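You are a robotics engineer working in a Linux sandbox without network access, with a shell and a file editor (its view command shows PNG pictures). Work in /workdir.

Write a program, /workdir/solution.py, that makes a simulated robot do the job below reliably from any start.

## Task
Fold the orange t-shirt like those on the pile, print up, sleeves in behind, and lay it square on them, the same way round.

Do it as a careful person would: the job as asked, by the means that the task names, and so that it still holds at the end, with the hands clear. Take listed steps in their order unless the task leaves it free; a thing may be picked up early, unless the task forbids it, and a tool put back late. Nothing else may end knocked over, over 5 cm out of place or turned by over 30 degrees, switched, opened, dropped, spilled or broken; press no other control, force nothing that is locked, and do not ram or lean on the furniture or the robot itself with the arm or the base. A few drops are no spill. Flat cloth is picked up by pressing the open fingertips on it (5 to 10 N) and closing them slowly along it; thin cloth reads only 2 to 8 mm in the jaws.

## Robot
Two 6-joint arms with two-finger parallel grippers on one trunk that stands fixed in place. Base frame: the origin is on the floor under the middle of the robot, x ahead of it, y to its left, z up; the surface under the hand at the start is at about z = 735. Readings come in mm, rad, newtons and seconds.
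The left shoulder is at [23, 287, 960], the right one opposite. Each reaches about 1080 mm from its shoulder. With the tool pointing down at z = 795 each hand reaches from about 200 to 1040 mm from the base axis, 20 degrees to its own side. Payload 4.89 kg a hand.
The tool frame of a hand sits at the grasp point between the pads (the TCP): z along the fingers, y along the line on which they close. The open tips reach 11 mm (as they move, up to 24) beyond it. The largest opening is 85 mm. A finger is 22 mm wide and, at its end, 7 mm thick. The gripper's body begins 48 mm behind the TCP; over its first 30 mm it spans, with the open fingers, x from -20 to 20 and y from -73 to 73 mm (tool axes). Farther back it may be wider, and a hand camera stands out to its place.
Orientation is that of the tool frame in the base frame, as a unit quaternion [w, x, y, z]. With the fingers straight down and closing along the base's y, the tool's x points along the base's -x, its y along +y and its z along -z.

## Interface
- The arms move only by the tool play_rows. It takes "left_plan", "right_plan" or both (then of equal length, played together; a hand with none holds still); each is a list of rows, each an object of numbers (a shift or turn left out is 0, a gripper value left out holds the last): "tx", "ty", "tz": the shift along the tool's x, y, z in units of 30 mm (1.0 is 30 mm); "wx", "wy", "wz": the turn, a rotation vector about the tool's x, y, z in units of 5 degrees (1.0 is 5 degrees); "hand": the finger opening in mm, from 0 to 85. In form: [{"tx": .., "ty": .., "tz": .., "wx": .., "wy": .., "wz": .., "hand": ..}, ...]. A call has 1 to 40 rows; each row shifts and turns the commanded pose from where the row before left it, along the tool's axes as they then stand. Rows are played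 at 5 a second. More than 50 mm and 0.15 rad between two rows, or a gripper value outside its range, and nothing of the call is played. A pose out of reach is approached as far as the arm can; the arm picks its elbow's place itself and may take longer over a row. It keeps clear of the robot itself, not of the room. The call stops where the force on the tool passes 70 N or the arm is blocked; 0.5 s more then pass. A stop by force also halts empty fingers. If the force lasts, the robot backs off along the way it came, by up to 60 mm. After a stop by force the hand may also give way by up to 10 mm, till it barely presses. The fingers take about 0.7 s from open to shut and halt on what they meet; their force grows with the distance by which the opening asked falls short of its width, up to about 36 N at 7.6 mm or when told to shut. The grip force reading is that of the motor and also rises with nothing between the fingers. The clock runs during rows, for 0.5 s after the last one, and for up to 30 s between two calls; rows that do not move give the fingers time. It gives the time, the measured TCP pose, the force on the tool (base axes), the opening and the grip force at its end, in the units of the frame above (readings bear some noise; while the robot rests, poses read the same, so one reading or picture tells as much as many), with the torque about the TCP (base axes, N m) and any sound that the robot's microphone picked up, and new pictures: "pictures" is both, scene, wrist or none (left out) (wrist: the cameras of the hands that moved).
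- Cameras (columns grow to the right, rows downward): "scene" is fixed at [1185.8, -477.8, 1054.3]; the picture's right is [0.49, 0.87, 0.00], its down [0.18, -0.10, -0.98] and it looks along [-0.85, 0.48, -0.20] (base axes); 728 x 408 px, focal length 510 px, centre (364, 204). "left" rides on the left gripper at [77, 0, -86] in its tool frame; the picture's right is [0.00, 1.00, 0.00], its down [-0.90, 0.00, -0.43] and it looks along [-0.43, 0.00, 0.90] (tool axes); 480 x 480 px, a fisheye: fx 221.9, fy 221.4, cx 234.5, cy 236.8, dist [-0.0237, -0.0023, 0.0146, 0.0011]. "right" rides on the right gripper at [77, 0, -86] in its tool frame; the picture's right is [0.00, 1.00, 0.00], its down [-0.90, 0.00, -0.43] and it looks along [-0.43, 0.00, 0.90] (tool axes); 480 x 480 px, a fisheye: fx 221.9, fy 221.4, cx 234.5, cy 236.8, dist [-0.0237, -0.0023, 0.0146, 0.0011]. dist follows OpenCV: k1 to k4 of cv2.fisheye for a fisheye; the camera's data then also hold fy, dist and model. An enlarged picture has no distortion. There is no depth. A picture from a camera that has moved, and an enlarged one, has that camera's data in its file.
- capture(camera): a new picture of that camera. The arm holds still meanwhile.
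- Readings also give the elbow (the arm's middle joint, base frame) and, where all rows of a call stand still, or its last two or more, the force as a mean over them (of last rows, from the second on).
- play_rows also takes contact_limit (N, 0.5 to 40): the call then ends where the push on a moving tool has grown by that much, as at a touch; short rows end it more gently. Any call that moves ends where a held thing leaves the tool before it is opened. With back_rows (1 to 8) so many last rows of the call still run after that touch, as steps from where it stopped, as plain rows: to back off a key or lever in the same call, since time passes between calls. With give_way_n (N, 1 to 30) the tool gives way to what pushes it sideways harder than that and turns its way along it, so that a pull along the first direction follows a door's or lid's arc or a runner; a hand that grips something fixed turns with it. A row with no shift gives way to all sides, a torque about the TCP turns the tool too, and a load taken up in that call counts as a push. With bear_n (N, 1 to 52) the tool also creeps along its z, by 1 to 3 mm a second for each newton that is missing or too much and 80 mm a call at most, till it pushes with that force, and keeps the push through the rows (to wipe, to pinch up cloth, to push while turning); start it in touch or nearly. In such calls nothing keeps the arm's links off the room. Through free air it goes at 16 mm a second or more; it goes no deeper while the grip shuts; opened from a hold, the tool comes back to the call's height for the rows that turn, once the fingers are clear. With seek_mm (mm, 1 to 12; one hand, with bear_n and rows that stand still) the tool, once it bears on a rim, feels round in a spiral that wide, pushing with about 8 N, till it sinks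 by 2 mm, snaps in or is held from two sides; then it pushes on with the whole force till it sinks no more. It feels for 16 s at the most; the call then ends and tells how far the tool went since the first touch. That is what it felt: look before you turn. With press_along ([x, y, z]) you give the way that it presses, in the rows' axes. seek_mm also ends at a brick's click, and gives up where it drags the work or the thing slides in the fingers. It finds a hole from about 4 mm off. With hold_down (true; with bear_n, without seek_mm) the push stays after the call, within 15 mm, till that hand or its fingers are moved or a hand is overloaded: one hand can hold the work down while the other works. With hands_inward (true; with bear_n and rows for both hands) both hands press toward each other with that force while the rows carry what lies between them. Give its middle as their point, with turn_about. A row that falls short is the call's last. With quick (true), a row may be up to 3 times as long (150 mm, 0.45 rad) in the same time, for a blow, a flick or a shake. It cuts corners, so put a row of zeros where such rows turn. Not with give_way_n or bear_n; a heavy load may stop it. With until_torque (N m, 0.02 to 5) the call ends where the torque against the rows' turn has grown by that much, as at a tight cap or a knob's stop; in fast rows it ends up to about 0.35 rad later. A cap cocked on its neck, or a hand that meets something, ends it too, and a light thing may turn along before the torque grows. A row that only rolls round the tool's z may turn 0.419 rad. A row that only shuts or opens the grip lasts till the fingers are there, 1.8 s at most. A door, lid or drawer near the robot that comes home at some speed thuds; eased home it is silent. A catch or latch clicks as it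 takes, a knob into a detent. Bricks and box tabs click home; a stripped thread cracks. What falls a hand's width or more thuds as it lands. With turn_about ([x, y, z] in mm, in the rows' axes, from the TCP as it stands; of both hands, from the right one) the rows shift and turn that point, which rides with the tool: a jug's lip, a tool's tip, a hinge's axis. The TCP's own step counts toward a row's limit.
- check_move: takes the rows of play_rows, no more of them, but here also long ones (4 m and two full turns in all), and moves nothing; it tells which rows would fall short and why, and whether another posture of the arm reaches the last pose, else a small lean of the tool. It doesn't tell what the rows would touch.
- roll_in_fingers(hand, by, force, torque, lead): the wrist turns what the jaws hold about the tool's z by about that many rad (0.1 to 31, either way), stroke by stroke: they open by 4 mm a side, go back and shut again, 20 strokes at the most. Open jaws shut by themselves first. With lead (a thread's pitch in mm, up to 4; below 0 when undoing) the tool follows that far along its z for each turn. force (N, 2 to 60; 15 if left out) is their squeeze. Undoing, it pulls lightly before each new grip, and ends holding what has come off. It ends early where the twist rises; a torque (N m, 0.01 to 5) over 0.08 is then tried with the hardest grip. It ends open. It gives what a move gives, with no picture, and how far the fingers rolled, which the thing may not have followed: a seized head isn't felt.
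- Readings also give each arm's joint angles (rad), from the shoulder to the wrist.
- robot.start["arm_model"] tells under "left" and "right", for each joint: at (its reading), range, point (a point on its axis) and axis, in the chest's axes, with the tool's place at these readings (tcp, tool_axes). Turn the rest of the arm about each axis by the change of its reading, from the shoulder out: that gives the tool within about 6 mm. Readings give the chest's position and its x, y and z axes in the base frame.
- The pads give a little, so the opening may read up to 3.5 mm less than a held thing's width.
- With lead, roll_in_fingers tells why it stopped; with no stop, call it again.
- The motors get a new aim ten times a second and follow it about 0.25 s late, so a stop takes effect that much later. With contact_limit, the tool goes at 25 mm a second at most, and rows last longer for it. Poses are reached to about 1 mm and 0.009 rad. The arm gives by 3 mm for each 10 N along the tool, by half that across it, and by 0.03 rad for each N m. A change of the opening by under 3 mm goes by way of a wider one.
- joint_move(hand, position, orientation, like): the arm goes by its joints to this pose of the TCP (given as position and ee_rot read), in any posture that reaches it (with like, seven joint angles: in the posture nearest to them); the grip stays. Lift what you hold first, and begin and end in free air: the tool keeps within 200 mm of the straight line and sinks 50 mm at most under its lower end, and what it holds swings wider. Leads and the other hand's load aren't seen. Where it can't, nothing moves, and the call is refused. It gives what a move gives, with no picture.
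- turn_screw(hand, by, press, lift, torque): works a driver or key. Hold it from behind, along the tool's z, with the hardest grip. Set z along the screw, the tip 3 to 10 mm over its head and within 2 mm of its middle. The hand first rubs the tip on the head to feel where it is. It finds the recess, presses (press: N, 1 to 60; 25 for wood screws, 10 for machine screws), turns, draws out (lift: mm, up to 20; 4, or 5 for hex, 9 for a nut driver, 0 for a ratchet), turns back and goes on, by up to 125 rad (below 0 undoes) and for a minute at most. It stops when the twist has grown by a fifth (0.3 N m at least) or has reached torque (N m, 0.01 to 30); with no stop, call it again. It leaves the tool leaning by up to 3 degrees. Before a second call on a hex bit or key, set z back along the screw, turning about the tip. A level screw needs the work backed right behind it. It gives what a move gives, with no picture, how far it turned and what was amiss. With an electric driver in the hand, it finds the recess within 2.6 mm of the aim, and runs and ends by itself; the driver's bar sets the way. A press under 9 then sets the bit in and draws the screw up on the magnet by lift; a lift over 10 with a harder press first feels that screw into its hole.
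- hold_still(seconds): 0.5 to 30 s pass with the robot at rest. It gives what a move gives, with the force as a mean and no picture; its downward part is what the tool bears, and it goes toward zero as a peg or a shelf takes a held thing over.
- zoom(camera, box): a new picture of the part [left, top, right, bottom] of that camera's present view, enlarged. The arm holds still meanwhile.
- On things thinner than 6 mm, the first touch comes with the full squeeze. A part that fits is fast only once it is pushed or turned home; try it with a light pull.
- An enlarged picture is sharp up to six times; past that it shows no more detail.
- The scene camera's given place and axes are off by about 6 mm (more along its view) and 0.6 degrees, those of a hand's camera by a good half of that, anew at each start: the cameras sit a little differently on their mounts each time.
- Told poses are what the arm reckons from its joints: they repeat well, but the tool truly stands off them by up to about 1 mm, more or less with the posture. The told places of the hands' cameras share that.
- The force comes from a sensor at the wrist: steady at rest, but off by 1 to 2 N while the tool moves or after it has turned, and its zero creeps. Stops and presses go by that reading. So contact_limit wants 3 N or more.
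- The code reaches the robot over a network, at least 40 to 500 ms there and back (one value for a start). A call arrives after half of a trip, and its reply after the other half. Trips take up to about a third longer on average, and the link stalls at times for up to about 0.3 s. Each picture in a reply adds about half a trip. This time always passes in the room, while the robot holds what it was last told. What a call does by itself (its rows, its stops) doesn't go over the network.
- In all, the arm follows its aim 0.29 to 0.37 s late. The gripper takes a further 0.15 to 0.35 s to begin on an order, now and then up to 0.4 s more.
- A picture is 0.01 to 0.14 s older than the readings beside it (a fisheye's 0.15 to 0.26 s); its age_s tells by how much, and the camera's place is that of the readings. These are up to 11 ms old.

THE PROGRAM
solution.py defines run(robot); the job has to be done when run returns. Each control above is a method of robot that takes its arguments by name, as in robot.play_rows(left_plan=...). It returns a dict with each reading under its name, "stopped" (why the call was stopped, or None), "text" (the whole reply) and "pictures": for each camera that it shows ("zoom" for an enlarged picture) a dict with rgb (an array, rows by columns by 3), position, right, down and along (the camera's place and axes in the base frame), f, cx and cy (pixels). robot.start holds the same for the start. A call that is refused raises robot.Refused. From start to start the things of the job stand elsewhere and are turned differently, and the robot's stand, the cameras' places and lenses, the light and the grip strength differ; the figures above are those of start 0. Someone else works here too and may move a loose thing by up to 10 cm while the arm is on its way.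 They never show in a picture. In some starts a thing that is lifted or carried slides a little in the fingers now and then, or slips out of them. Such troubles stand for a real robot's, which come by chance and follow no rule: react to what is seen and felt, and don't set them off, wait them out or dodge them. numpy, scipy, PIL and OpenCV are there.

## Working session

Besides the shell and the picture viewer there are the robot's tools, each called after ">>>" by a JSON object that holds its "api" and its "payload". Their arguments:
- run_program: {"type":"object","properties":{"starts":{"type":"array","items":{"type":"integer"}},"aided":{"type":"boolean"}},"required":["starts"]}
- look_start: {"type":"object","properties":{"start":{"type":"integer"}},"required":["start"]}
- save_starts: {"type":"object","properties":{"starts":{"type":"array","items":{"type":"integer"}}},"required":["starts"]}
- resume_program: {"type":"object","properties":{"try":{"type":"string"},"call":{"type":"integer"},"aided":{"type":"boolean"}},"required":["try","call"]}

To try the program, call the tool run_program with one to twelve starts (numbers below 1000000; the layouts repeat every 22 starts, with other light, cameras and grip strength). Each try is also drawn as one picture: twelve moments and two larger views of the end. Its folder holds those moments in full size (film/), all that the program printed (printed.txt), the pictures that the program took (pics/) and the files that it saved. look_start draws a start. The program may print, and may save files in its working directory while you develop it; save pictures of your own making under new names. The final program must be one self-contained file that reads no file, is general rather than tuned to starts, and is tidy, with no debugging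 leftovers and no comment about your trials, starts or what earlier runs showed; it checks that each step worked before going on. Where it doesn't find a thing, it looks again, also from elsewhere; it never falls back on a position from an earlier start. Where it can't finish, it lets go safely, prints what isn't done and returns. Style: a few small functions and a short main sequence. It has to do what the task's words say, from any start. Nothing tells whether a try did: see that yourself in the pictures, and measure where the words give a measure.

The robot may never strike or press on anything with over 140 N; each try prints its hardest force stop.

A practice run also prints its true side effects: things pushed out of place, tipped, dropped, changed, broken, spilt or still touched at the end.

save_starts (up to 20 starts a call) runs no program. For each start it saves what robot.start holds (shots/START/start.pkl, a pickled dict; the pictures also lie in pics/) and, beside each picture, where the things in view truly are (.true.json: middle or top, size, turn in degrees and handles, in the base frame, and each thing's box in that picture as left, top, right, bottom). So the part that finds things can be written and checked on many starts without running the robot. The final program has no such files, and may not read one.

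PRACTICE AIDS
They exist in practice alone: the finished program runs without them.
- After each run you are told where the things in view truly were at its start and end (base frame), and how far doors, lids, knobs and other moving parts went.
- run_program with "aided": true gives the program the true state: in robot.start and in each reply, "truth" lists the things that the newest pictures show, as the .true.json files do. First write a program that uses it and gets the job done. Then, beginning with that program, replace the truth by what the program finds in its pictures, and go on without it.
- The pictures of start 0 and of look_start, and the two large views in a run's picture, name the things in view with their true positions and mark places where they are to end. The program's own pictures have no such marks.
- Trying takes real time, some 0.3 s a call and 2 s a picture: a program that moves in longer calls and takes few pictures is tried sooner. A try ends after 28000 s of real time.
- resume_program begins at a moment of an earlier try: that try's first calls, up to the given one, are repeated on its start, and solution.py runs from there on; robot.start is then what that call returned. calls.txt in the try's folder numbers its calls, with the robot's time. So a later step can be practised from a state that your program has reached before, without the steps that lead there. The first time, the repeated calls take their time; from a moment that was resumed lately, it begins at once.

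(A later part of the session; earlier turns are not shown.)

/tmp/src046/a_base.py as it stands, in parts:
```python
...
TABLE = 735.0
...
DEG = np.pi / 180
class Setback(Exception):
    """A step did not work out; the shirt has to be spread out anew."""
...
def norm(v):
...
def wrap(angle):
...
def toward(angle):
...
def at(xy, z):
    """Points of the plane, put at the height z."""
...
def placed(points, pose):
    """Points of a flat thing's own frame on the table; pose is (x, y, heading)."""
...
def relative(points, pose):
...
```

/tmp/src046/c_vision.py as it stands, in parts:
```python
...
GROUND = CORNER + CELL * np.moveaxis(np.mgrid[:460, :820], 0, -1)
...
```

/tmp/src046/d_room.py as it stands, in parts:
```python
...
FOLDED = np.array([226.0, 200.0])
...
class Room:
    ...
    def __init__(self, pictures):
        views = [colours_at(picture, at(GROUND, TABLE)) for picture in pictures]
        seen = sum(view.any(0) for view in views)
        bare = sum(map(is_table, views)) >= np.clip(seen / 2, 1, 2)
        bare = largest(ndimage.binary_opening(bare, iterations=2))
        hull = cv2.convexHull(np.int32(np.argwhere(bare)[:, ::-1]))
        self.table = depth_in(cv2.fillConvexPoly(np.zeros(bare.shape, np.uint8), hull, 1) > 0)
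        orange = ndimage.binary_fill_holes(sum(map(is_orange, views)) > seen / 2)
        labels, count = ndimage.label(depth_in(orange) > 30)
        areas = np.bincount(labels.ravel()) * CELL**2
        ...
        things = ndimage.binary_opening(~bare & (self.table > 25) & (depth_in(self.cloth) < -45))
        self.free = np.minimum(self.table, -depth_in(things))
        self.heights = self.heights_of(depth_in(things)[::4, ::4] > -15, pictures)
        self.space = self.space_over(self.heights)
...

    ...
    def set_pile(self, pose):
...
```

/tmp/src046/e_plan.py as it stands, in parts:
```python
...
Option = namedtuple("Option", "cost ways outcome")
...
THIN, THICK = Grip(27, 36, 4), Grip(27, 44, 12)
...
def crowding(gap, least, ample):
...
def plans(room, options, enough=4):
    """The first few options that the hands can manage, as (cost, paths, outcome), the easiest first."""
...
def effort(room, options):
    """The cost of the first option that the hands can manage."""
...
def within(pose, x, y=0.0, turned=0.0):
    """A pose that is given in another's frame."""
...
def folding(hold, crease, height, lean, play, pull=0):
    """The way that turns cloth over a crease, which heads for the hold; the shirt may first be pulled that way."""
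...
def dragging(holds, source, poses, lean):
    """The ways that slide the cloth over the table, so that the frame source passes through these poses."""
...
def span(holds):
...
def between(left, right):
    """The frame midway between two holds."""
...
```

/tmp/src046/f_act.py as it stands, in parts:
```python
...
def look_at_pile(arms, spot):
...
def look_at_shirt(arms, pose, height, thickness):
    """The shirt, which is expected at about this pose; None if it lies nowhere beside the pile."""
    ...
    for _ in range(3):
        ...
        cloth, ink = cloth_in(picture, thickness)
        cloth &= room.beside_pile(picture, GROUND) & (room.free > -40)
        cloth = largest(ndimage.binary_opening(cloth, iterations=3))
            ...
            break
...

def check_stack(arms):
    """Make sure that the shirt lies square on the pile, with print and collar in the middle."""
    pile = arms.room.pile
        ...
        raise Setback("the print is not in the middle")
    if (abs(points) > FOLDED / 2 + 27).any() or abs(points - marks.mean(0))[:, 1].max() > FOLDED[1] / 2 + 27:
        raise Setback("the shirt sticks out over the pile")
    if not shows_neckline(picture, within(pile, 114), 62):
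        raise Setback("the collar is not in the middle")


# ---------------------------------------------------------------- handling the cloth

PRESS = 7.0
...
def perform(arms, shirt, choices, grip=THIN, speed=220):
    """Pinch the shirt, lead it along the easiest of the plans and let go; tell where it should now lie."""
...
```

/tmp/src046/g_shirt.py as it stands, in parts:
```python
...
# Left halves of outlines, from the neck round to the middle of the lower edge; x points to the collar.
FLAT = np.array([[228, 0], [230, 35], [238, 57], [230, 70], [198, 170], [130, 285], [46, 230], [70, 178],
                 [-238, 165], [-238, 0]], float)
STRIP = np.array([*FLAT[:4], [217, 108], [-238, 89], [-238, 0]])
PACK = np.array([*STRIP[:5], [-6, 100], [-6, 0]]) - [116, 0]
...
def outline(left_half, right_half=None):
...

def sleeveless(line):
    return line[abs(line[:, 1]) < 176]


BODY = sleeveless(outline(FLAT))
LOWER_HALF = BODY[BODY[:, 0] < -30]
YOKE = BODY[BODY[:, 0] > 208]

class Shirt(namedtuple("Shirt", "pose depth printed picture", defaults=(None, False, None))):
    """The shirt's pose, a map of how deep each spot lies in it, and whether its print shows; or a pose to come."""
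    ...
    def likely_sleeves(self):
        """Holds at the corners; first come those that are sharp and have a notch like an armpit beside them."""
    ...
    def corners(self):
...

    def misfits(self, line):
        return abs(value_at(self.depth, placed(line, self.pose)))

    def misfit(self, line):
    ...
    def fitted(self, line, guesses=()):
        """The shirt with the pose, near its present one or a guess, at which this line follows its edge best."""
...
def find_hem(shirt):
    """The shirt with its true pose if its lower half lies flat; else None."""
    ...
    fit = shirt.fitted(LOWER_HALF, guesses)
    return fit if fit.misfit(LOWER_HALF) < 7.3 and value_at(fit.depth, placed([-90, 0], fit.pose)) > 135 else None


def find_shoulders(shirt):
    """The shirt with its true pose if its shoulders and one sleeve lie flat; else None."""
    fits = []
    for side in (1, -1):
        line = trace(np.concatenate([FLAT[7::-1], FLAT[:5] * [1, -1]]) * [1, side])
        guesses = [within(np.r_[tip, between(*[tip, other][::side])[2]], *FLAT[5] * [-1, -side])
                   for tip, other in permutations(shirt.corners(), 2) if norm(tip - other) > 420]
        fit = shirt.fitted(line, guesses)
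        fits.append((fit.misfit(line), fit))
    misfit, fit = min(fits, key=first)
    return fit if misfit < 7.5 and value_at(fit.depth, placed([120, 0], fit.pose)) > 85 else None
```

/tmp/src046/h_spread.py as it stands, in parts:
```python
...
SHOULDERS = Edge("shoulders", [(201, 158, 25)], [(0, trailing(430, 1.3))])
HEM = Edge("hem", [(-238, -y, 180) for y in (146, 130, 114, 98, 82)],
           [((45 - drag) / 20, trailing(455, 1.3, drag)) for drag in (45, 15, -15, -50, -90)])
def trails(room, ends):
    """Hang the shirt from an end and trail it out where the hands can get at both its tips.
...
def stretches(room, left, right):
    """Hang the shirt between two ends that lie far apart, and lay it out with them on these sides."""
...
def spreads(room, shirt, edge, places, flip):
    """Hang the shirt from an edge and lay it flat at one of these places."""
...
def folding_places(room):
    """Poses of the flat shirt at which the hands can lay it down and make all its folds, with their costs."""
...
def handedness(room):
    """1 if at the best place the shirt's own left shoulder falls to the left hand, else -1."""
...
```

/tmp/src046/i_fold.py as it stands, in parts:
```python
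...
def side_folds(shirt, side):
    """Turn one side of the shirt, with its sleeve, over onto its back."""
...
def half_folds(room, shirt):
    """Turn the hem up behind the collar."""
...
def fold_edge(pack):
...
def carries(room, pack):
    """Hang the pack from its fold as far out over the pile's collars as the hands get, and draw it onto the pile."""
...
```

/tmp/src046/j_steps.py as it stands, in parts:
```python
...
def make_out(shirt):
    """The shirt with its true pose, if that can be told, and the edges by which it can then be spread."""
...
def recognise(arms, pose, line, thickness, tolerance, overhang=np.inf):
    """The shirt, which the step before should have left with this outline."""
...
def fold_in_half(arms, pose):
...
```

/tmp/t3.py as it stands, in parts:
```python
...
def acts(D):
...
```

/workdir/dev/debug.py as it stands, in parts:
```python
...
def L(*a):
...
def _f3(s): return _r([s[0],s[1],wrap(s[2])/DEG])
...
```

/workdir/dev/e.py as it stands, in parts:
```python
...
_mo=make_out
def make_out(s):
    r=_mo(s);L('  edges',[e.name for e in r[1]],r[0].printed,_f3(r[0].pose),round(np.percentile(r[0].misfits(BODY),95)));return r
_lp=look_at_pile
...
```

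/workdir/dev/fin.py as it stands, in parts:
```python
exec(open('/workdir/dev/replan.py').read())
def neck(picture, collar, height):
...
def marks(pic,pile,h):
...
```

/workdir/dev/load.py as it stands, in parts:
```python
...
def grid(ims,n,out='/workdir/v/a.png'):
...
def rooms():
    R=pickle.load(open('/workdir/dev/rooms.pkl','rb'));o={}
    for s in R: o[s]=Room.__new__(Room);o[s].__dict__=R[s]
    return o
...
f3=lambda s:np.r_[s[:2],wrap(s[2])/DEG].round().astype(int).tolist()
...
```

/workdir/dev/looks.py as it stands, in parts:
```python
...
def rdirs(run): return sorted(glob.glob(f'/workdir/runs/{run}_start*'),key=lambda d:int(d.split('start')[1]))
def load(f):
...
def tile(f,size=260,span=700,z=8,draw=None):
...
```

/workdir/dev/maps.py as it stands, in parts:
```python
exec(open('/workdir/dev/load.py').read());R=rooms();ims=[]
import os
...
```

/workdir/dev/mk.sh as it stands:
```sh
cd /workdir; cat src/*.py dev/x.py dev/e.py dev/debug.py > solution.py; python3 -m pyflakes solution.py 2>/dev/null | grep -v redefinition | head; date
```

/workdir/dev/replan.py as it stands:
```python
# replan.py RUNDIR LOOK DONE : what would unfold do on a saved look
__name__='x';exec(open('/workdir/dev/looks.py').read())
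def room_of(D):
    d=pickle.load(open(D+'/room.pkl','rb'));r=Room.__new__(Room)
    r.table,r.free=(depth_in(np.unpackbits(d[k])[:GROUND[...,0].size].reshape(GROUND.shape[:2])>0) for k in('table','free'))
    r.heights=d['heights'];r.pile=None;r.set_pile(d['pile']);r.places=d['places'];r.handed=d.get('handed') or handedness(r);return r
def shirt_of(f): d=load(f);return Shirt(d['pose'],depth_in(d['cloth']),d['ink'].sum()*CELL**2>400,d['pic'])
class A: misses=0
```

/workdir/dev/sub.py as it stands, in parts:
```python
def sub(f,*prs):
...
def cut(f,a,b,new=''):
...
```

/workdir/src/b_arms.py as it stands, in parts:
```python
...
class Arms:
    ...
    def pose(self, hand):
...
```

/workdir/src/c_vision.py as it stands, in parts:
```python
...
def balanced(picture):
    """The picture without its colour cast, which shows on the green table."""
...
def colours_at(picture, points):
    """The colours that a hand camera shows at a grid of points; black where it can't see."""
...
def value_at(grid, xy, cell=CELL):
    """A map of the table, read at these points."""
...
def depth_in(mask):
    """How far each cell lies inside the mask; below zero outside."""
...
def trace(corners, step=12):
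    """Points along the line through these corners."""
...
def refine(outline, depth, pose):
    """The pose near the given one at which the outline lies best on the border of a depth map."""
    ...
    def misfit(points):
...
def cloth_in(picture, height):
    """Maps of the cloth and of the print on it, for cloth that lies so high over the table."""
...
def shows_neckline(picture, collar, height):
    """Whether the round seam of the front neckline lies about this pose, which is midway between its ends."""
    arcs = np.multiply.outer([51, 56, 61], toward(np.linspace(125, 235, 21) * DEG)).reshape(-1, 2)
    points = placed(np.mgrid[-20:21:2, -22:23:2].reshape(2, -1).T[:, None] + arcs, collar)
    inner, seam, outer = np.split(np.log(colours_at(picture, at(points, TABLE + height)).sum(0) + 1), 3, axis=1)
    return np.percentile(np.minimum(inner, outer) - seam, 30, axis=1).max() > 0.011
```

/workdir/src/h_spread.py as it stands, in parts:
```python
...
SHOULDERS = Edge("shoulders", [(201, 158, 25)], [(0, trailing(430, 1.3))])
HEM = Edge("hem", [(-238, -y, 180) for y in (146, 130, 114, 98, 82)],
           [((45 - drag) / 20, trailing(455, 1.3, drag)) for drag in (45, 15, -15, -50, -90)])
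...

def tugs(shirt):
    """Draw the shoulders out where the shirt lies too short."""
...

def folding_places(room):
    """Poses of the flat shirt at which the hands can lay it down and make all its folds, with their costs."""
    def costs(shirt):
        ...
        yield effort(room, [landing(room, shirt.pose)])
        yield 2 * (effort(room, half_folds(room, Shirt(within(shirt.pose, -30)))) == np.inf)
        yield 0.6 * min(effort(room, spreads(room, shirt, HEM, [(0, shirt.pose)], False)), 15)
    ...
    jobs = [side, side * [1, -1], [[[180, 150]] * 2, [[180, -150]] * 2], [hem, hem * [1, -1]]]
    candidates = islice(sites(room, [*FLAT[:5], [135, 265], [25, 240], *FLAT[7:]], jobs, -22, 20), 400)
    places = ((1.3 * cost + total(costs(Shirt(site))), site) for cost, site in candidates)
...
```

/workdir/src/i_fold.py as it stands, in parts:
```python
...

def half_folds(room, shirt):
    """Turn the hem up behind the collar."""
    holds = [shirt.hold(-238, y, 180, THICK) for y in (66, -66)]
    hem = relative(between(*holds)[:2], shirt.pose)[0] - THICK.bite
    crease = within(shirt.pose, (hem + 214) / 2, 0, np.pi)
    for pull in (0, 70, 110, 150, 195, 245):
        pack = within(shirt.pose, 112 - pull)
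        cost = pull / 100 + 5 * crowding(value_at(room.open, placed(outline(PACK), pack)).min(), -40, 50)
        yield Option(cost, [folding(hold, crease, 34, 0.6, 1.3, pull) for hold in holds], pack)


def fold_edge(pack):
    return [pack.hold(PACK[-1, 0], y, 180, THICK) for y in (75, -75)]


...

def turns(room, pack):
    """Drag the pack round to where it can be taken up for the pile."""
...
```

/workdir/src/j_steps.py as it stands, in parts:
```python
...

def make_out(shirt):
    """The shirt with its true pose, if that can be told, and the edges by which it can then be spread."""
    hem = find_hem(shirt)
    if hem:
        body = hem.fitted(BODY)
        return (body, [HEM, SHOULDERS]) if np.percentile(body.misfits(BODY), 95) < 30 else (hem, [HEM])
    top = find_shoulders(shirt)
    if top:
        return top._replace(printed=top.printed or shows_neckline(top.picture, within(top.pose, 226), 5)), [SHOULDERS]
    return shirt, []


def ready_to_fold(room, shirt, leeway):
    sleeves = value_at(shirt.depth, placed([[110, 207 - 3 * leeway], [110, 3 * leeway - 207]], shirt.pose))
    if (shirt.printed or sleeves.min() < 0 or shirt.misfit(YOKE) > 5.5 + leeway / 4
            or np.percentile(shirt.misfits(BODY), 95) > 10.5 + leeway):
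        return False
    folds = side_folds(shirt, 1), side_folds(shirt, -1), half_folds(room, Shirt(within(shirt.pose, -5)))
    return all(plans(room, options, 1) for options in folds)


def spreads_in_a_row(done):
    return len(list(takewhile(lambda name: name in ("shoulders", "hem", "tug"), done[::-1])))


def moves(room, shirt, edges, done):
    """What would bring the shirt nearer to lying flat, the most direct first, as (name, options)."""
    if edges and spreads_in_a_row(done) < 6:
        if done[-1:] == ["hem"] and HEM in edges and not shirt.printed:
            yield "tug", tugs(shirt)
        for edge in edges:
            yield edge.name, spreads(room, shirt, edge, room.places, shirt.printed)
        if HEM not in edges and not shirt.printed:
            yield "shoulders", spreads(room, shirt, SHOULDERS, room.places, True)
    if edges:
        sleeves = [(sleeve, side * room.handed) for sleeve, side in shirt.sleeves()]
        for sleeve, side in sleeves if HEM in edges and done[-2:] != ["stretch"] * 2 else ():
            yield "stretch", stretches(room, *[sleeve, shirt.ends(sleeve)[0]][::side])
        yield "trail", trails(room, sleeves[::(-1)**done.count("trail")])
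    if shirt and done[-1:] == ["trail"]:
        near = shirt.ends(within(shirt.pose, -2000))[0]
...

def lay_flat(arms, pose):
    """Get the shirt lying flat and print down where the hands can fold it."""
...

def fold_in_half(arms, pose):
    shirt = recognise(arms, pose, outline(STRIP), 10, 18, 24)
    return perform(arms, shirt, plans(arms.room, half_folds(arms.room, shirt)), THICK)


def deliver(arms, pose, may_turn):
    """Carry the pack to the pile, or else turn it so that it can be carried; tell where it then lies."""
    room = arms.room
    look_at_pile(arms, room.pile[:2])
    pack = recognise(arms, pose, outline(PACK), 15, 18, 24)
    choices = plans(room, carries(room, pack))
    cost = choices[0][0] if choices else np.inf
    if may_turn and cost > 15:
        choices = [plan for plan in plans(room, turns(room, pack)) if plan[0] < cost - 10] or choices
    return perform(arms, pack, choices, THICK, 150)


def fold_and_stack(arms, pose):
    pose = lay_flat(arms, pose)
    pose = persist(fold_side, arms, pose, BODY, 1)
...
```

```bash
cd /workdir && cat > /tmp/t9.py <<'E'
exec(open('/workdir/dev/replan.py').read())
def rumpling(picture, mask, height):
    light = np.log(colours_at(picture, at(GROUND, TABLE + height)).sum(0) + 1)
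    fine, broad = (ndimage.gaussian_filter(light * mask, s) / (ndimage.gaussian_filter(1.0 * mask, s) + 1e-9) for s in (1.3, 6))
    return np.percentile(abs(fine - broad)[mask], 97)
def ns(picture, collar, height,d,mode,pc):
    arcs = np.multiply.outer([56-d, 56, 56+d], toward(np.linspace(125, 235, 21) * DEG)).reshape(-1, 2)
    sh=np.mgrid[-20:21:2, -22:23:2].reshape(2, -1).T
    points = placed(sh[:, None] + arcs, collar)
    inner, seam, outer = np.split(np.log(colours_at(picture, at(points, TABLE + height)).sum(0) + 1), 3, axis=1)
    v=(inner+outer)/2-mode*abs(inner-outer)/2-seam
    s=np.percentile(v, pc, axis=1);return s.max(),sh[s.argmax()]
o=[]
for n in '198/look0177 198/look0281 200/look0167 201/look0193 201/look0248 203/look0172 203/look0467 205/look0227 205/look0260 208/look0451 209/look0205 209/look0549 209/look0908 210/look0222 210/look0287 210/look0351 210/look0757 210/look0823 210/look1053 210/look1218 213/look0232 217/look0176 219/look0178'.split():
    g=f'/workdir/runs/046_start{n}.pkl';s,e=make_out(shirt_of(g));m=(abs(relative(GROUND,within(s.pose,95)))<[105,120]).all(-1)
    o.append(f"{n.replace('/look',':')} {rumpling(s.picture,m,5)*1000:.0f}")
print(*o,sep=' | ')
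V=[(5,1,30),(5,0,30),(7,1,30),(7,.5,30),(6,.5,40),(7,0,25)]
for f in sorted(glob.glob('/workdir/runs/04[56]*/final*.pkl')):
    d=pickle.load(open(f,'rb'));p=balanced(d['pic']);cloth,ink=cloth_in(p,62)
    m=(abs(relative(GROUND,within(d['pile'],-25)))<[75,78]).all(-1)&(depth_in(ink)<-8)
    print(f[23:-4],round(rumpling(p,m,62)*1000),[(round(a*1000),int(b[1])) for a,b in (ns(p,within(d['pile'],114),62,*v) for v in V)])
for n in '200/look0134 200/look0692 217/look0980 200/look0401 200/look0563 201/look0615 208/look0323 209/look1098 210/look1151 208/look0255'.split():
    s=find_shoulders(shirt_of(f'/workdir/runs/046_start{n}.pkl'));print(n,[round(ns(s.picture,within(s.pose,226),5,*v)[0]*1000) for v in V])
E
python3 /tmp/t9.py | sed 's/, /,/g'
```

```text
198:0177 71 | 198:0281 60 | 200:0167 206 | 201:0193 183 | 201:0248 108 | 203:0172 38 | 203:0467 100 | 205:0227 71 | 205:0260 151 | 208:0451 97 | 209:0205 115 | 209:0549 139 | 209:0908 198 | 210:0222 59 | 210:0287 194 | 210:0351 347 | 210:0757 74 | 210:0823 210 | 210:1053 271 | 210:1218 106 | 213:0232 34 | 217:0176 116 | 219:0178 54
183/final0448 242 [(-42,-2),(7,0),(-43,-18),(-19,-18),(-4,-10),(-2,-22)]
184/final0407 74 [(51,-10),(91,-12),(73,-14),(97,-12),(105,-12),(103,-12)]
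186/final0725 314 [(0,20),(47,22),(13,20),(53,22),(87,18),(67,22)]
187/final0384 68 [(69,-18),(113,-16),(85,-18),(112,-16),(125,-16),(137,-16)]
188/final0592 109 [(-22,-2),(15,0),(-17,-2),(-6,-2),(11,16),(16,22)]
191/final0691 146 [(53,2),(63,2),(63,0),(77,0),(76,2),(73,0)]
198/final0434 128 [(11,4),(63,8),(39,4),(63,8),(76,6),(92,6)]
201/final0379 133 [(4,-22),(58,-6),(33,-6),(51,-8),(69,-6),(62,-18)]
203/final0712 65 [(56,14),(96,14),(87,14),(103,12),(122,12),(120,12)]
205/final0458 124 [(29,4),(75,6),(44,6),(74,4),(97,4),(82,4)]
208/final0660 137 [(46,18),(79,18),(64,18),(77,18),(81,18),(94,18)]
209/final0337 123 [(66,16),(121,16),(80,16),(114,16),(120,16),(116,14)]
209/final0687 140 [(43,-8),(95,-10),(66,-10),(85,-10),(98,-10),(88,-12)]
210/final0552 121 [(63,8),(96,8),(108,8),(113,8),(126,8),(103,8)]
213/final0362 131 [(52,6),(68,6),(70,6),(80,8),(98,8),(86,6)]
217/final0327 107 [(-13,-10),(12,22),(-22,-10),(-7,10),(7,22),(10,4)]
219/final0376 164 [(48,6),(105,4),(42,4),(88,4),(108,4),(121,4)]
200/look0134 [26,56,38,67,64,71]
200/look0692 [20,59,37,60,59,76]
217/look0980 [40,69,60,76,81,81]
200/look0401 [-3,21,10,21,21,28]
200/look0563 [3,15,13,21,21,25]
201/look0615 [-2,21,-2,13,23,29]
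208/look0323 [-3,8,-3,3,6,7]
209/look1098 [-2,10,-7,1,9,14]
210/look1151 [-5,9,-7,-2,7,8]
208/look0255 [-6,8,-3,1,6,6]
```

```bash
cd /workdir && cat > /tmp/t10.py <<'E'
import sys;A_=sys.argv[1:];sys.argv=['x'];exec(open('/tmp/t3.py').read());ims=[];good=[];bad=[]
for run in A_:
    for D in rdirs(run):
        a=acts(D)
        for (f,n),(g,m) in zip(a,a[1:]):
            if n!='stretch': continue
            shirt=shirt_of(g);T=load(g)['truth']
            if not T or find_hem(shirt): continue
            fits=[]
            for side in (1, -1):
                line = trace(np.concatenate([FLAT[7::-1], FLAT[:5] * [1, -1]]) * [1, side])
                guesses = [within(np.r_[tip, between(*[tip, other][::side])[2]], *FLAT[5] * [-1, -side])
                   for tip, other in permutations(shirt.corners(), 2) if norm(tip - other) > 370]
                for gs in guesses:
                    fit=shirt._replace(pose=refine(line,shirt.depth,gs))
                    if value_at(fit.depth, placed([120, 0], fit.pose)) > 70: fits.append((fit.misfit(line),fit,line))
            if not fits: print(g[23:-4],'nofit');continue
            m,fit,line=min(fits,key=first);err=norm(relative(np.array(T['neck'][:2]),fit.pose)-[228,0])
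            row=(round(float(m),1),round(float(fit.misfit(YOKE)),1),int(value_at(fit.depth, placed([120, 0], fit.pose))),int(err),g[23:26]+':'+g[-8:-4])
            (good if err<30 else bad).append(row)
            if err>=30 and m<10 or err<30 and m>6.5:
                def dr(im,px,d):
                    for p in placed(line,fit.pose): cv2.circle(im,px(p),1,(0,0,0))
                ims.append(tile(g,230,680,draw=dr))
print(len(good),sorted(good)[-14:],sorted(r[1] for r in good)[-8:],sorted(r[2] for r in good)[:8]);print(len(bad),sorted(bad)[:14]);grid(ims[:28],7)
E
python3 /tmp/t10.py 045 046 | sed 's/, /,/g'
```

```text
178/look0322 nofit
178/look0456 nofit
200/look0499 nofit
59 [(6.0,4.8,106,0,'217:0980'),(6.0,5.3,107,6,'200:1001'),(6.1,4.5,106,2,'209:1098'),(6.2,4.3,70,5,'178:0191'),(6.5,5.8,109,1,'178:0120'),(6.5,6.1,107,1,'194:0373'),(6.6,5.6,76,2,'195:0206'),(6.6,5.9,109,7,'194:0216'),(6.6,6.1,95,15,'186:0120'),(6.8,6.2,107,8,'191:0458'),(6.8,7.7,90,18,'203:0519'),(6.8,9.1,123,25,'200:1199'),(7.0,7.4,94,9,'184:0116'),(7.4,8.3,107,6,'186:0232')] [6.1,6.1,6.2,6.5,7.4,7.7,8.3,9.1] [70,76,80,85,85,87,89,89]
24 [(5.6,4.8,76,59,'201:0712'),(6.6,2.9,107,156,'201:1049'),(6.6,3.6,110,162,'178:0257'),(7.0,4.6,110,156,'217:0775'),(7.2,5.8,105,67,'201:0881'),(7.2,5.8,107,484,'201:0514'),(7.4,3.7,112,170,'200:0900'),(8.0,4.5,109,174,'200:0340'),(8.1,5.6,106,87,'208:0125'),(8.2,8.9,93,71,'176:0657'),(9.5,5.7,113,206,'209:0447'),(9.5,6.9,107,238,'178:0390'),(9.5,8.0,95,286,'197:0598'),(10.5,5.8,90,227,'188:0342')]
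```

View /workdir/v/a.png

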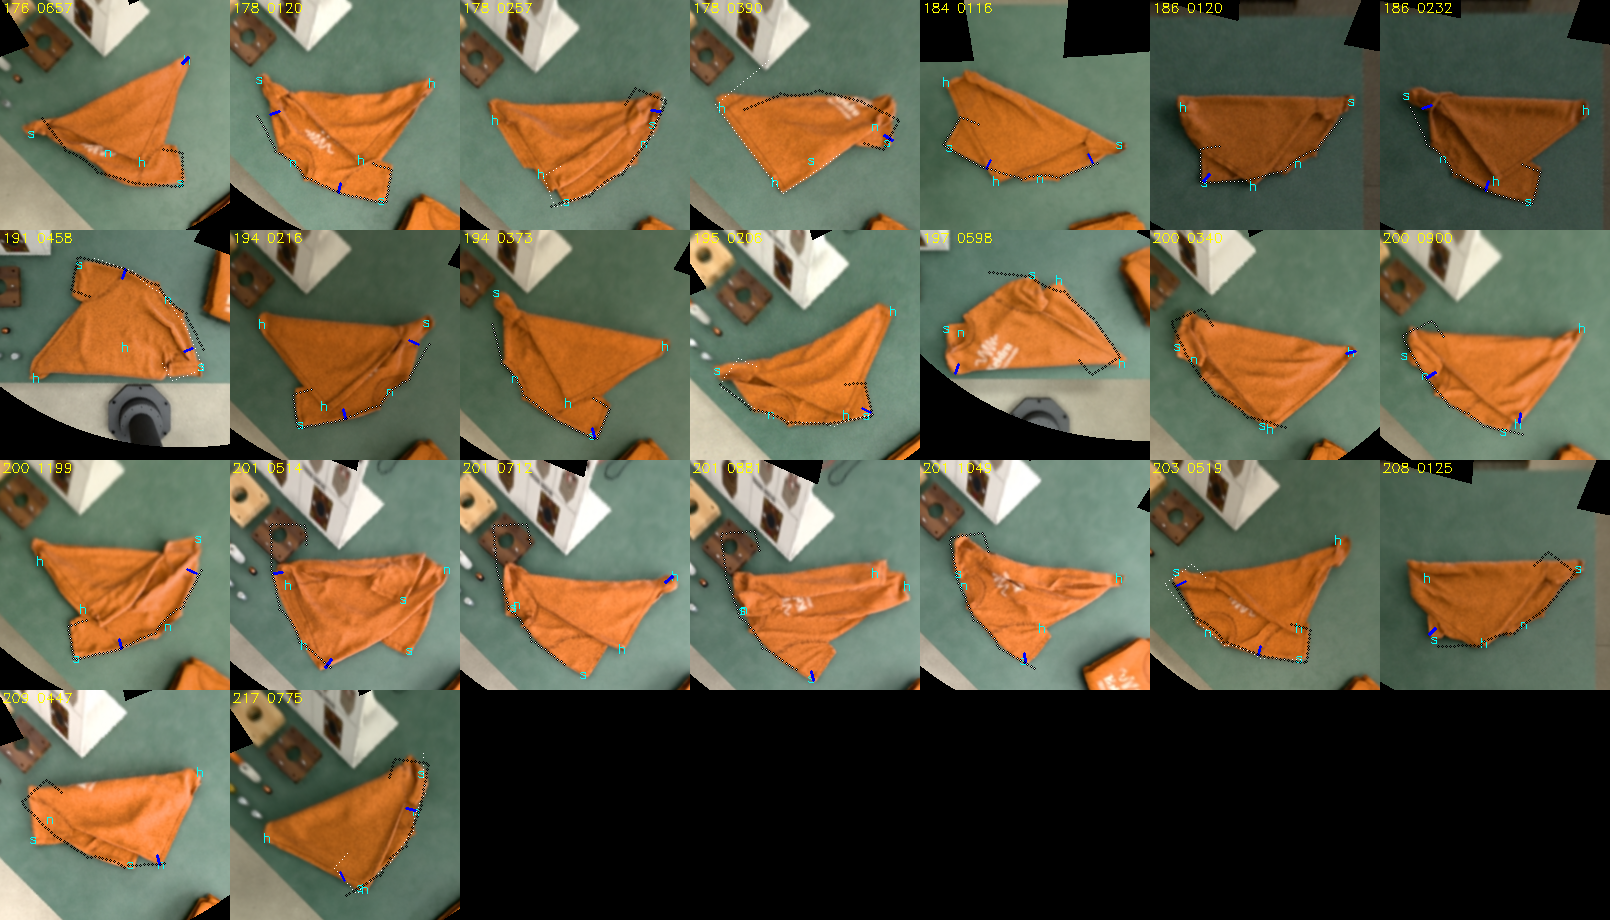

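```bash
cd /workdir && cat > /tmp/e2.py <<'E'
exec(open('/workdir/dev/sub.py').read())
sub('src/c_vision.py','[51, 56, 61]','[49, 56, 63]','axis=1).max() > 0.011\n','''axis=1).max() > 0.022


def rumpling(picture, mask, height):
    """How strongly folds shade the cloth in a part of the map."""
    light = np.log(colours_at(picture, at(GROUND, TABLE + height)).sum(0) + 1)
    fine, broad = (ndimage.gaussian_filter(light * mask, blur)[mask] / ndimage.gaussian_filter(1.0 * mask, blur)[mask]
                   for blur in (1.3, 6))
    return np.percentile(abs(fine - broad), 97)
''')
sub('src/d_room.py','''        self.free = np.minimum(self.table, -depth_in(things))
''','''        self.off_things = -depth_in(things) - 10
        self.free = np.minimum(self.table, self.off_things)
''')
sub('src/f_act.py','(room.free > -40)','(room.table > -40) & (room.off_things > 0)',
'''    if (abs(points) > FOLDED / 2 + 27).any() or abs(points - marks.mean(0))[:, 1].max() > FOLDED[1] / 2 + 27:
''','''    if (abs(points) > FOLDED / 2 + 26).any() or abs(points - marks.mean(0))[:, 1].max() > FOLDED[1] / 2 + 27:
''',
'''        raise Setback("the collar is not in the middle")
''','''        raise Setback("the collar is not in the middle")
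    plain = (abs(relative(GROUND, within(pile, -25))) < 76).all(-1) & (depth_in(ink) < -8)
    if rumpling(picture, plain, 62) > 0.19:
        raise Setback("the shirt is not smooth")
''','lies square on the pile, with print','lies smooth and square on the pile, with print')
sub('src/g_shirt.py','[70, 178],\n                 [-238, 165]','[70, 176],\n                 [-238, 172]',
'''def sleeveless(line):
    return line[abs(line[:, 1]) < 176]
''','''def sleeveless(line):
    return line[(abs(line[:, 1]) < 170) | (line[:, 0] < 25)]
''','''YOKE = BODY''','''UPPER_HALF = BODY[BODY[:, 0] > -70]
YOKE = BODY''')
cut('src/g_shirt.py','def find_shoulders',None,'''def find_shoulders(shirt):
    """The shirt with its true pose if its shoulders and one sleeve lie flat; else None."""
    fits = [(7.5, None)]
    for side, (tip, other) in product((1, -1), permutations(shirt.corners(), 2)):
        if norm(tip - other) > 400:
            line = trace(np.concatenate([FLAT[7::-1], FLAT[:5] * [1, -1]]) * [1, side])
            guess = within(np.r_[tip, between(*[tip, other][::side])[2]], *FLAT[5] * [-1, -side])
            fit = shirt._replace(pose=refine(line, shirt.depth, guess))
            if (fit.depth_at([[120, 0], FLAT[6] * [1, side]]) > [75, -15]).all():
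                fits.append((fit.misfit(line), fit))
    return min(fits, key=first)[1]


def find_yoke(shirt):
    """The shirt with its true pose if its upper half lies flat about where it is expected; else None."""
    fit = shirt.fitted(UPPER_HALF)
    near = abs(wrap(fit.pose[2] - shirt.pose[2])) < 0.35 and span([fit.pose, shirt.pose]) < 95
    return fit if near and fit.misfit(UPPER_HALF) < 9 and fit.depth_at([60, 0]) > 125 else None


''')
sub('src/g_shirt.py','value_at(fit.depth, placed([-90, 0], fit.pose)) > 135','fit.depth_at([-90, 0]) > 135',
'''    def misfits(self, line):
        return abs(value_at(self.depth, placed(line, self.pose)))
''','''    def depth_at(self, points):
        return value_at(self.depth, placed(points, self.pose))

    def misfits(self, line):
        return abs(self.depth_at(line))
''','fit.misfit(LOWER_HALF) < 7.3','fit.misfit(LOWER_HALF) < 8.5')
cut('src/h_spread.py','def tugs','def folding_places')
sub('src/h_spread.py','''        yield 2 * (effort''','''        yield 5 * crowding(value_at(room.off_pile, placed(YOKE + [30, 0], shirt.pose)).min(), -60, 50)
        yield 4 * (effort''','(146, 130, 114, 98, 82)','(150, 132, 114, 98, 82)','[25, 240], *FLAT[7:]], jobs, -22, 20)','[25, 240], *FLAT[7:]], jobs, -27, 20)')
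sub('src/i_fold.py','''    for pull in (0, 70, 110, 150, 195, 245):
        pack = within(shirt.pose, 112 - pull)
        cost = pull / 100 + 5 * crowding(value_at(room.open, placed(outline(PACK), pack)).min(), -40, 50)
        yield Option(cost, [folding(hold, crease, 34, 0.6, 1.3, pull) for hold in holds], pack)
''','''    for pull in (0, 70, 110, 150, 195, 245):
        pack = within(shirt.pose, 112 - pull)
        yield Option(pull / 100 + hemmed_in(room, pack, -40), [folding(hold, crease, 34, 0.6, 1.3, pull) for hold in holds],
                     pack)


def hemmed_in(room, pack, least):
    return 5 * crowding(value_at(room.open, placed(outline(PACK), pack)).min(), least, 50)
''','def half_folds(room, shirt):','def half_folds(room, shirt, spots=(66, -66)):','for y in (66, -66)]\n    hem = relative(between(*holds)[:2], shirt.pose)[0]','for y in spots]\n    hem = relative(np.mean(holds, 0)[:2], shirt.pose)[0]')
cut('src/i_fold.py','def turns',None,'''def tows(room, pack):
    """Tow the pack by its fold, along an arc, to where it can be taken up for the pile."""
    holds, options = fold_edge(pack), []
    for spin, length in product(np.linspace(-1.8, 1.8, 13), (70, 120, 170, 230, 300)):
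        poses = [pack.pose]
        for turned in [spin / 6] * 6 + [0]:
            poses.append(within(poses[-1], -length / 7, 0, turned))
        cost = abs(spin) + length / 200 + 400 * spin**2 / length + max(hemmed_in(room, pose, 0) for pose in poses[2:])
        options.append(Option(cost, dragging(holds, pack.pose, poses, 0.5), poses[-1]))
    return sorted(options, key=first)


def with_carry(room, choices):
    """Plans that leave a pack on the table, with the cost of carrying it to the pile added."""
    return sorted(((cost + min(effort(room, carries(room, Shirt(pack))), 60), paths, pack)
                   for cost, paths, pack in choices), key=first)


''')
cut('src/j_steps.py','def make_out','def lay_flat','''def make_out(shirt):
    """The edges by which the shirt can be spread, each with the shirt at the pose that this edge tells."""
    hem = find_hem(shirt)
    top = find_yoke(hem or shirt) or not hem and find_shoulders(shirt)
    if top and shows_neckline(top.picture, within(top.pose, 226), 5) and not hem:
        top = top._replace(printed=True)
    return [(edge, fit) for edge, fit in ((HEM, hem), (SHOULDERS, top)) if fit]


def ready_to_fold(room, shirt, leeway):
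    chest = (abs(relative(GROUND, within(shirt.pose, 95))) < [105, 120]).all(-1)
    if (shirt.printed or shirt.depth_at([[110, side * (200 - 2 * leeway)] for side in (1, -1)]).min() < 0
            or shirt.misfit(YOKE) > 5.5 + leeway / 4 or np.percentile(shirt.misfits(BODY), 95) > 12 + leeway
            or rumpling(shirt.picture, chest, 5) > 0.11 + 0.013 * leeway):
        return False
    folds = side_folds(shirt, 1), side_folds(shirt, -1), half_folds(room, Shirt(within(shirt.pose, -5)))
    return all(plans(room, options, 1) for options in folds)


def spreads_in_a_row(done):
    return len(list(takewhile(lambda name: name in (SHOULDERS.name, HEM.name), done[::-1])))


def moves(room, shirt, edges, done):
    """What would bring the shirt nearer to lying flat, the most direct first, as (name, options)."""
    if spreads_in_a_row(done) < 8:
        for edge, fit in edges[::-1] if done[-1:] == [HEM.name] else edges:
            yield edge.name, spreads(room, fit, edge, room.places, fit.printed)
    for edge, fit in edges[:1]:
        sleeves = [(sleeve, side * room.handed) for sleeve, side in fit.sleeves()]
        for sleeve, side in sleeves if edge is HEM and done[-2:] != ["stretch"] * 2 else ():
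            yield "stretch", stretches(room, *[sleeve, shirt.ends(sleeve)[0]][::side])
        yield "trail", trails(room, sleeves[::(-1)**done.count("trail")])
    if shirt and done[-1:] == ["trail"]:
        near = shirt.ends(within(shirt.pose, -2000))[0]
        ends = shirt.ends(near)
        yield "stretch", stretches(room, *sorted([near, ends[0]], key=lambda end: -end[1]))
        yield "trail", trails(room, [(end, room.handed) for end in ends])
    elif shirt and done:
        ends = shirt.likely_sleeves()
        ends.insert(0, ends.pop(done.count("stretch") % 3 == 2))
        yield "trail", trails(room, [(end, room.handed) for end in ends])
    if shirt:
        yield "trail", trails(room, [(end, -1) for end in shirt.ends(shirt.points().mean(0))])
    on_pile = np.roll([[70, 65, 1], [-80, 0, np.pi], [0, 0, 0], [70, -65, -1]], -len(done), 0)
    yield "lift", trails(room, [(within(room.pile, *hold), 1) for hold in on_pile])


def unfold(arms, pose, done):
    """Make the next move toward a flat shirt; tell the shirt's pose and the move's name, or None if it is flat."""
    room, shirt = arms.room, look_at_shirt(arms, pose, 500, 5)
    if not room.places:
        room.places = folding_places(room)
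        room.handed = handedness(room)
    edges = make_out(shirt) if shirt and done[-1:] != ["trail"] else []
    if done and len(edges) == 2:
        body = edges[0][1].fitted(BODY)
        if ready_to_fold(room, body, np.clip(2 * spreads_in_a_row(done) - 2, 0, 10)):
            return body.pose, None
    for name, options in moves(room, shirt, edges, done):
        choices = plans(room, options)
        if choices:
            return perform(arms, shirt, choices), name
    raise Setback("the hands can't get at the shirt")


''')
cut('src/j_steps.py','def fold_in_half','def fold_and_stack','''def fold_in_half(arms, pose):
    room, shirt = arms.room, recognise(arms, pose, outline(STRIP), 10, 18, 24)
    choices = plans(room, half_folds(room, shirt), 6) or plans(room, half_folds(room, shirt, [0]))
    return perform(arms, shirt, with_carry(room, choices), THICK)


def deliver(arms, pose, may_tow):
    """Carry the pack to the pile, or else tow it to where it can be carried from; tell where it then lies."""
    room = arms.room
    look_at_pile(arms, room.pile[:2])
    pack = recognise(arms, pose, outline(PACK), 15, 18, 24)
    choices = plans(room, carries(room, pack))
    cost = choices[0][0] if choices else np.inf
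    if may_tow and cost > 15:
        choices = [plan for plan in with_carry(room, plans(room, tows(room, pack), 24)) if plan[0] < cost - 5] or choices
    return perform(arms, pack, choices, THICK, 150)


''')
sub('dev/e.py',"r=_mo(s);L('  edges',[e.name for e in r[1]],r[0].printed,_f3(r[0].pose),round(np.percentile(r[0].misfits(BODY),95)));return r","r=_mo(s);L('  edges',[(e.name,bool(f.printed),_f3(f.pose)) for e,f in r]);return r")
sub('dev/replan.py',"    r.heights=","    r.off_things=np.where(r.table>r.free+3,r.free,99);r.heights=")
sub('dev/load.py',"o[s].__dict__=R[s]","o[s].__dict__=R[s];r=o[s];r.off_things=np.where(r.table>r.free+3,r.free-10,999);r.free=np.minimum(r.table,r.off_things);r.set_pile(r.pile)")
E
python3 /tmp/e2.py; cat > /tmp/t11.py <<'E'
import sys;A_=sys.argv[1:];sys.argv=['x'];exec(open('/tmp/t3.py').read());ims=[]
for run in A_:
    for D in rdirs(run):
        a=acts(D);o=[]
        for (f,n),(g,m) in zip(a,a[1:]):
            if n not in('hem','shoulders','tug','stretch'): continue
            shirt=shirt_of(g);T=load(g)['truth'];E=make_out(shirt);t=g[-8:-4].lstrip('0')+n[:2]+':'
            if not T: continue
            c=np.array(T['own_corners'])[:,:2];bad=False
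            for e,fit in E:
                err=norm(relative(c[:2].mean(0),fit.pose)-[-238,0]) if e is HEM else norm(relative(np.array(T['neck'][:2]),fit.pose)-[228,0])
                t+=e.name[0].upper()+(f'!{err:.0f}' if err>40 else '');bad|=err>40
            if len(E)==2 and not shirt.printed:
                b=E[0][1].fitted(BODY);plans=lambda *a:1
                t+=str(next((l for l in range(0,11,2) if ready_to_fold(None,b,l)),'x'))
            if bad or not E and n!='stretch': ims.append(tile(g,200,700))
            o.append(t)
        print(D[-3:],*o)
grid(ims,8)
E
python3 /tmp/t11.py 046
```

```text
198 143st:HS!67x 177he:HS4 210he:HS2 281he:HS2
200 134st:S 167sh:HSx 197he:H 223tu:HSx 253he:HSx 279tu:HSx 308he:HSx 340st: 401st:S 434sh:HS 499st: 563st:S 600sh:H 629he:HS 692st:S 726sh:HS!61x 756he:HSx 781tu:HS4 811he:HSx 836tu:HSx 866he:HSx 900st: 933sh: 1001st:S 1035sh:HS 1107st:S 1139sh:H!394S!427x 1199st:S 1232sh:HS!56 1297st:
201 129st:S 162sh:HS!42x 193he:HSx 219tu:HS8 248he:HS0 514st:S!484 549sh:H 615st:S 647sh:HS 712st: 778st:S 814sh:HS!45 881st:S!116 949st:S 982sh:HS!53 1049st: 1109st:H 1166he:H!224 1197he:H!232 1229st: 1291st:H 1321he:HS
203 135st:H 172he:HS0 209he:HS0 326st: 390st:S 430sh:HS 467he:HS6 519st:S 550sh:HS!66x 588he:HS0
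205 154st:S 192sh:HS10 227he:HS2 260he:HS4
206
208 125st: 188st:S 255st:S 323st:S 367sh:HSx 410sh:HS8 451sh:HS4
209 135st:S 172sh:HS!93x 205he:HS2 447st: 515st:S 549sh:HS4 802st:S 845sh:HSx 877he:HSx 908he:HS8 940he:HS10 971he:HSx 1005he:HSx 1098st:S 1138sh:HS8 1169he:HS6
210 152st:H 187he:HS 222he:HSx 255he:H 287he:HSx 319he:HSx 351he:HSx 686st:S 724sh:HSx 757he:HS6 790he:HS6 823he:HS8 856he:HS4 888he:HS10 917st:S 954sh:HSx 987he:HS0 1020he:HSx 1053he:HSx 1085he:HSx 1119he:HSx 1151st:S 1186sh:HSx 1218he:HS6 1251he:HSx 1284he:HSx 1316he:HSx 1348he:HSx 1378st:S 1412sh:HS4 1446he:HS8
213 136st:HS 166he:HSx 200he:HSx 232he:HS0
217 142st:S 176sh:HS2 446st: 511st:S 546sh:HS!68x 615he:HS8 648he:HSx 676tu:HSx 711he:HSx 740tu:HSx 775st:S!167 810sh: 910st: 980st:S 1014sh:H 1047he:HSx 1115tu:HS2
219 146st:S 178sh:HS0
```

View /workdir/v/a.png

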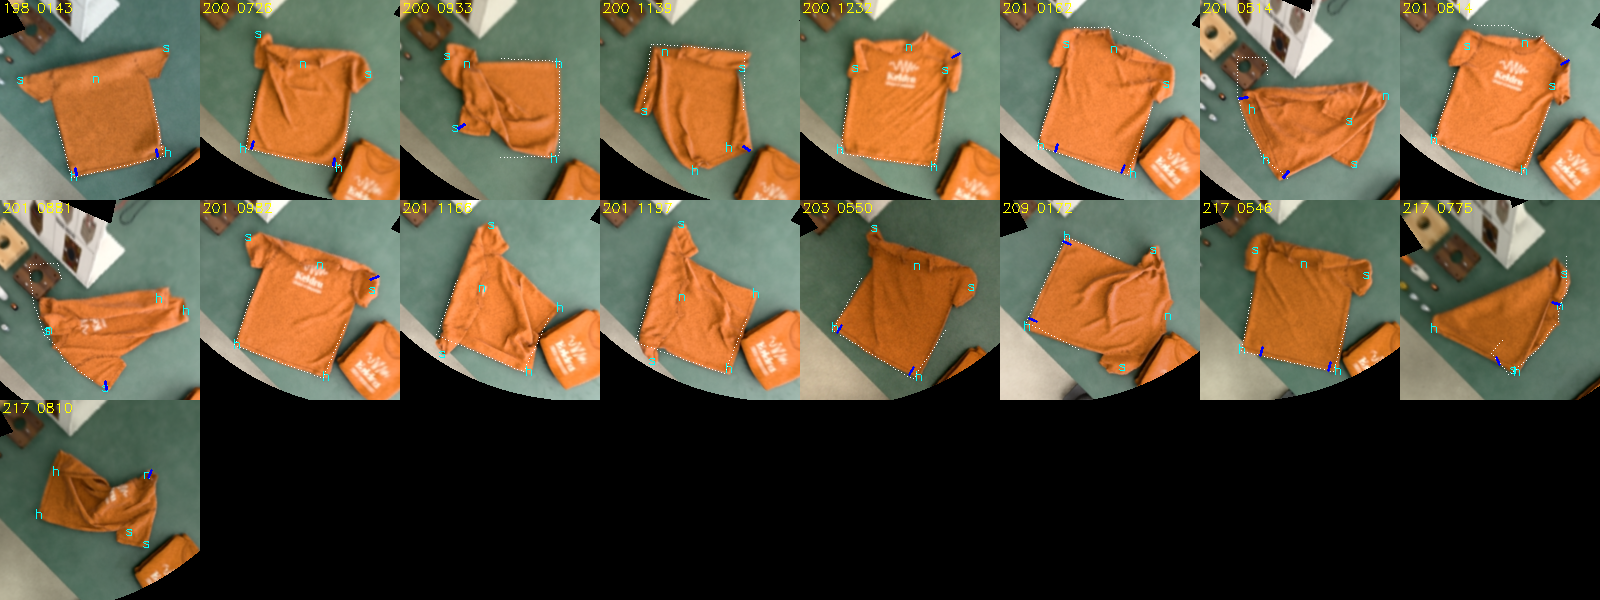

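```bash
cd /workdir && sed -i 's/np.clip(2 \* spreads_in_a_row(done) - 2, 0, 10)/np.clip(3 * spreads_in_a_row(done) - 2, 0, 10)/' src/j_steps.py && cat > /tmp/t12.py <<'E'
exec(open('/workdir/dev/replan.py').read())
for st,a,b in ((205,329,368),(208,508,546),(210,416,457),(219,237,272),(203,262,0)):
    D=f'/workdir/runs/046_start{st}';r=room_of(D);t=time.time()
    s=shirt_of(f'{D}/look{a:04d}.pkl').fitted(outline(STRIP))
    c=with_carry(r,plans(r, half_folds(r, s), 6) or plans(r, half_folds(r, s, [0])));print(st,'half',[(round(x[0]),f3(x[2])) for x in c],round(time.time()-t),flush=True)
    if not b: continue
    t=time.time();s=shirt_of(f'{D}/look{b:04d}.pkl').fitted(outline(PACK))
    c=with_carry(r,plans(r,tows(r,s),24));print('   tow',f3(s.pose),len(c),[(round(x[0]),f3(x[2])) for x in c[:5]],round(time.time()-t),flush=True)
E
export OMP_NUM_THREADS=1 OPENBLAS_NUM_THREADS=1; (timeout 560 python3 /tmp/f5.py 10 2 3 8 11 19 0 > /tmp/o1 2>&1 &) ; timeout 560 python3 /tmp/t12.py | sed 's/, /,/g'; cat /tmp/o1
```

```text
205 half [(62,[891,111,-10]),(62,[852,118,-10]),(63,[812,125,-10]),(63,[768,132,-10]),(63,[960,99,-10]),(63,[719,141,-10])] 111
   tow [899,113,-10] 24 [(61,[830,126,-10]),(61,[781,135,-10]),(61,[732,144,-10]),(61,[830,115,7]),(61,[833,136,-28])] 307
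208 half [(9,[818,144,89]),(11,[818,144,89]),(12,[819,189,89]),(13,[819,189,89]),(66,[820,269,89]),(66,[819,229,89])] 16
   tow [832,280,89] 3 [(17,[830,160,89]),(20,[831,210,89]),(25,[804,113,72])] 4
210 half [(62,[886,17,10]),(62,[847,11,10]),(63,[807,4,10]),(63,[763,-4,10]),(63,[955,29,10]),(64,[714,-12,10])] 16
   tow [896,11,10] 24 [(32,[795,56,-58]),(32,[753,74,-58]),(61,[827,-2,10]),(61,[778,-11,10]),(61,[826,9,-7])] 66
10 9 h -1 open -16 c 26 [810, 210, 84] {90: (26, 9)} ['-', '-', '34>84d-15', '37>84d-15'] 10 13s
2 11 h 1 open -15 c 33 [870, -10, -12] {-45: (45, 1), 0: (33, 10)} ['-', '-', '43>-12d-90', '-'] 33 36s
3 16 h 1 open -26 c 29 [830, 10, -24] {-45: (29, 5), 0: (30, 11)} ['-', '-', '38>-24d-50', '-'] 24 34s
8 24 h -1 open -25 c 19 [750, 290, 96] {90: (19, 24)} ['21>96', '-', '25>96d-15', '31>96d-15'] 31 34s
11 70 h 1 open -10 c 23 [850, -90, 12] {-135: (35, 1), -90: (25, 10), -45: (33, 1), 0: (23, 41), 45: (26, 16), 90: (42, 1)} ['27>12', '30>-108', '30>6d15', '27>-108d45'] 140 147s
19 21 h 1 open -12 c 32 [890, -50, 12] {0: (32, 19), 45: (42, 2)} ['-', '-', '43>12d-50', '-'] 51 55s
0 66 h 1 open -2 c 26 [870, -90, 12] {0: (26, 54), 45: (29, 12)} ['31>12', '-', '34>6d15', '-'] 126 136s
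```

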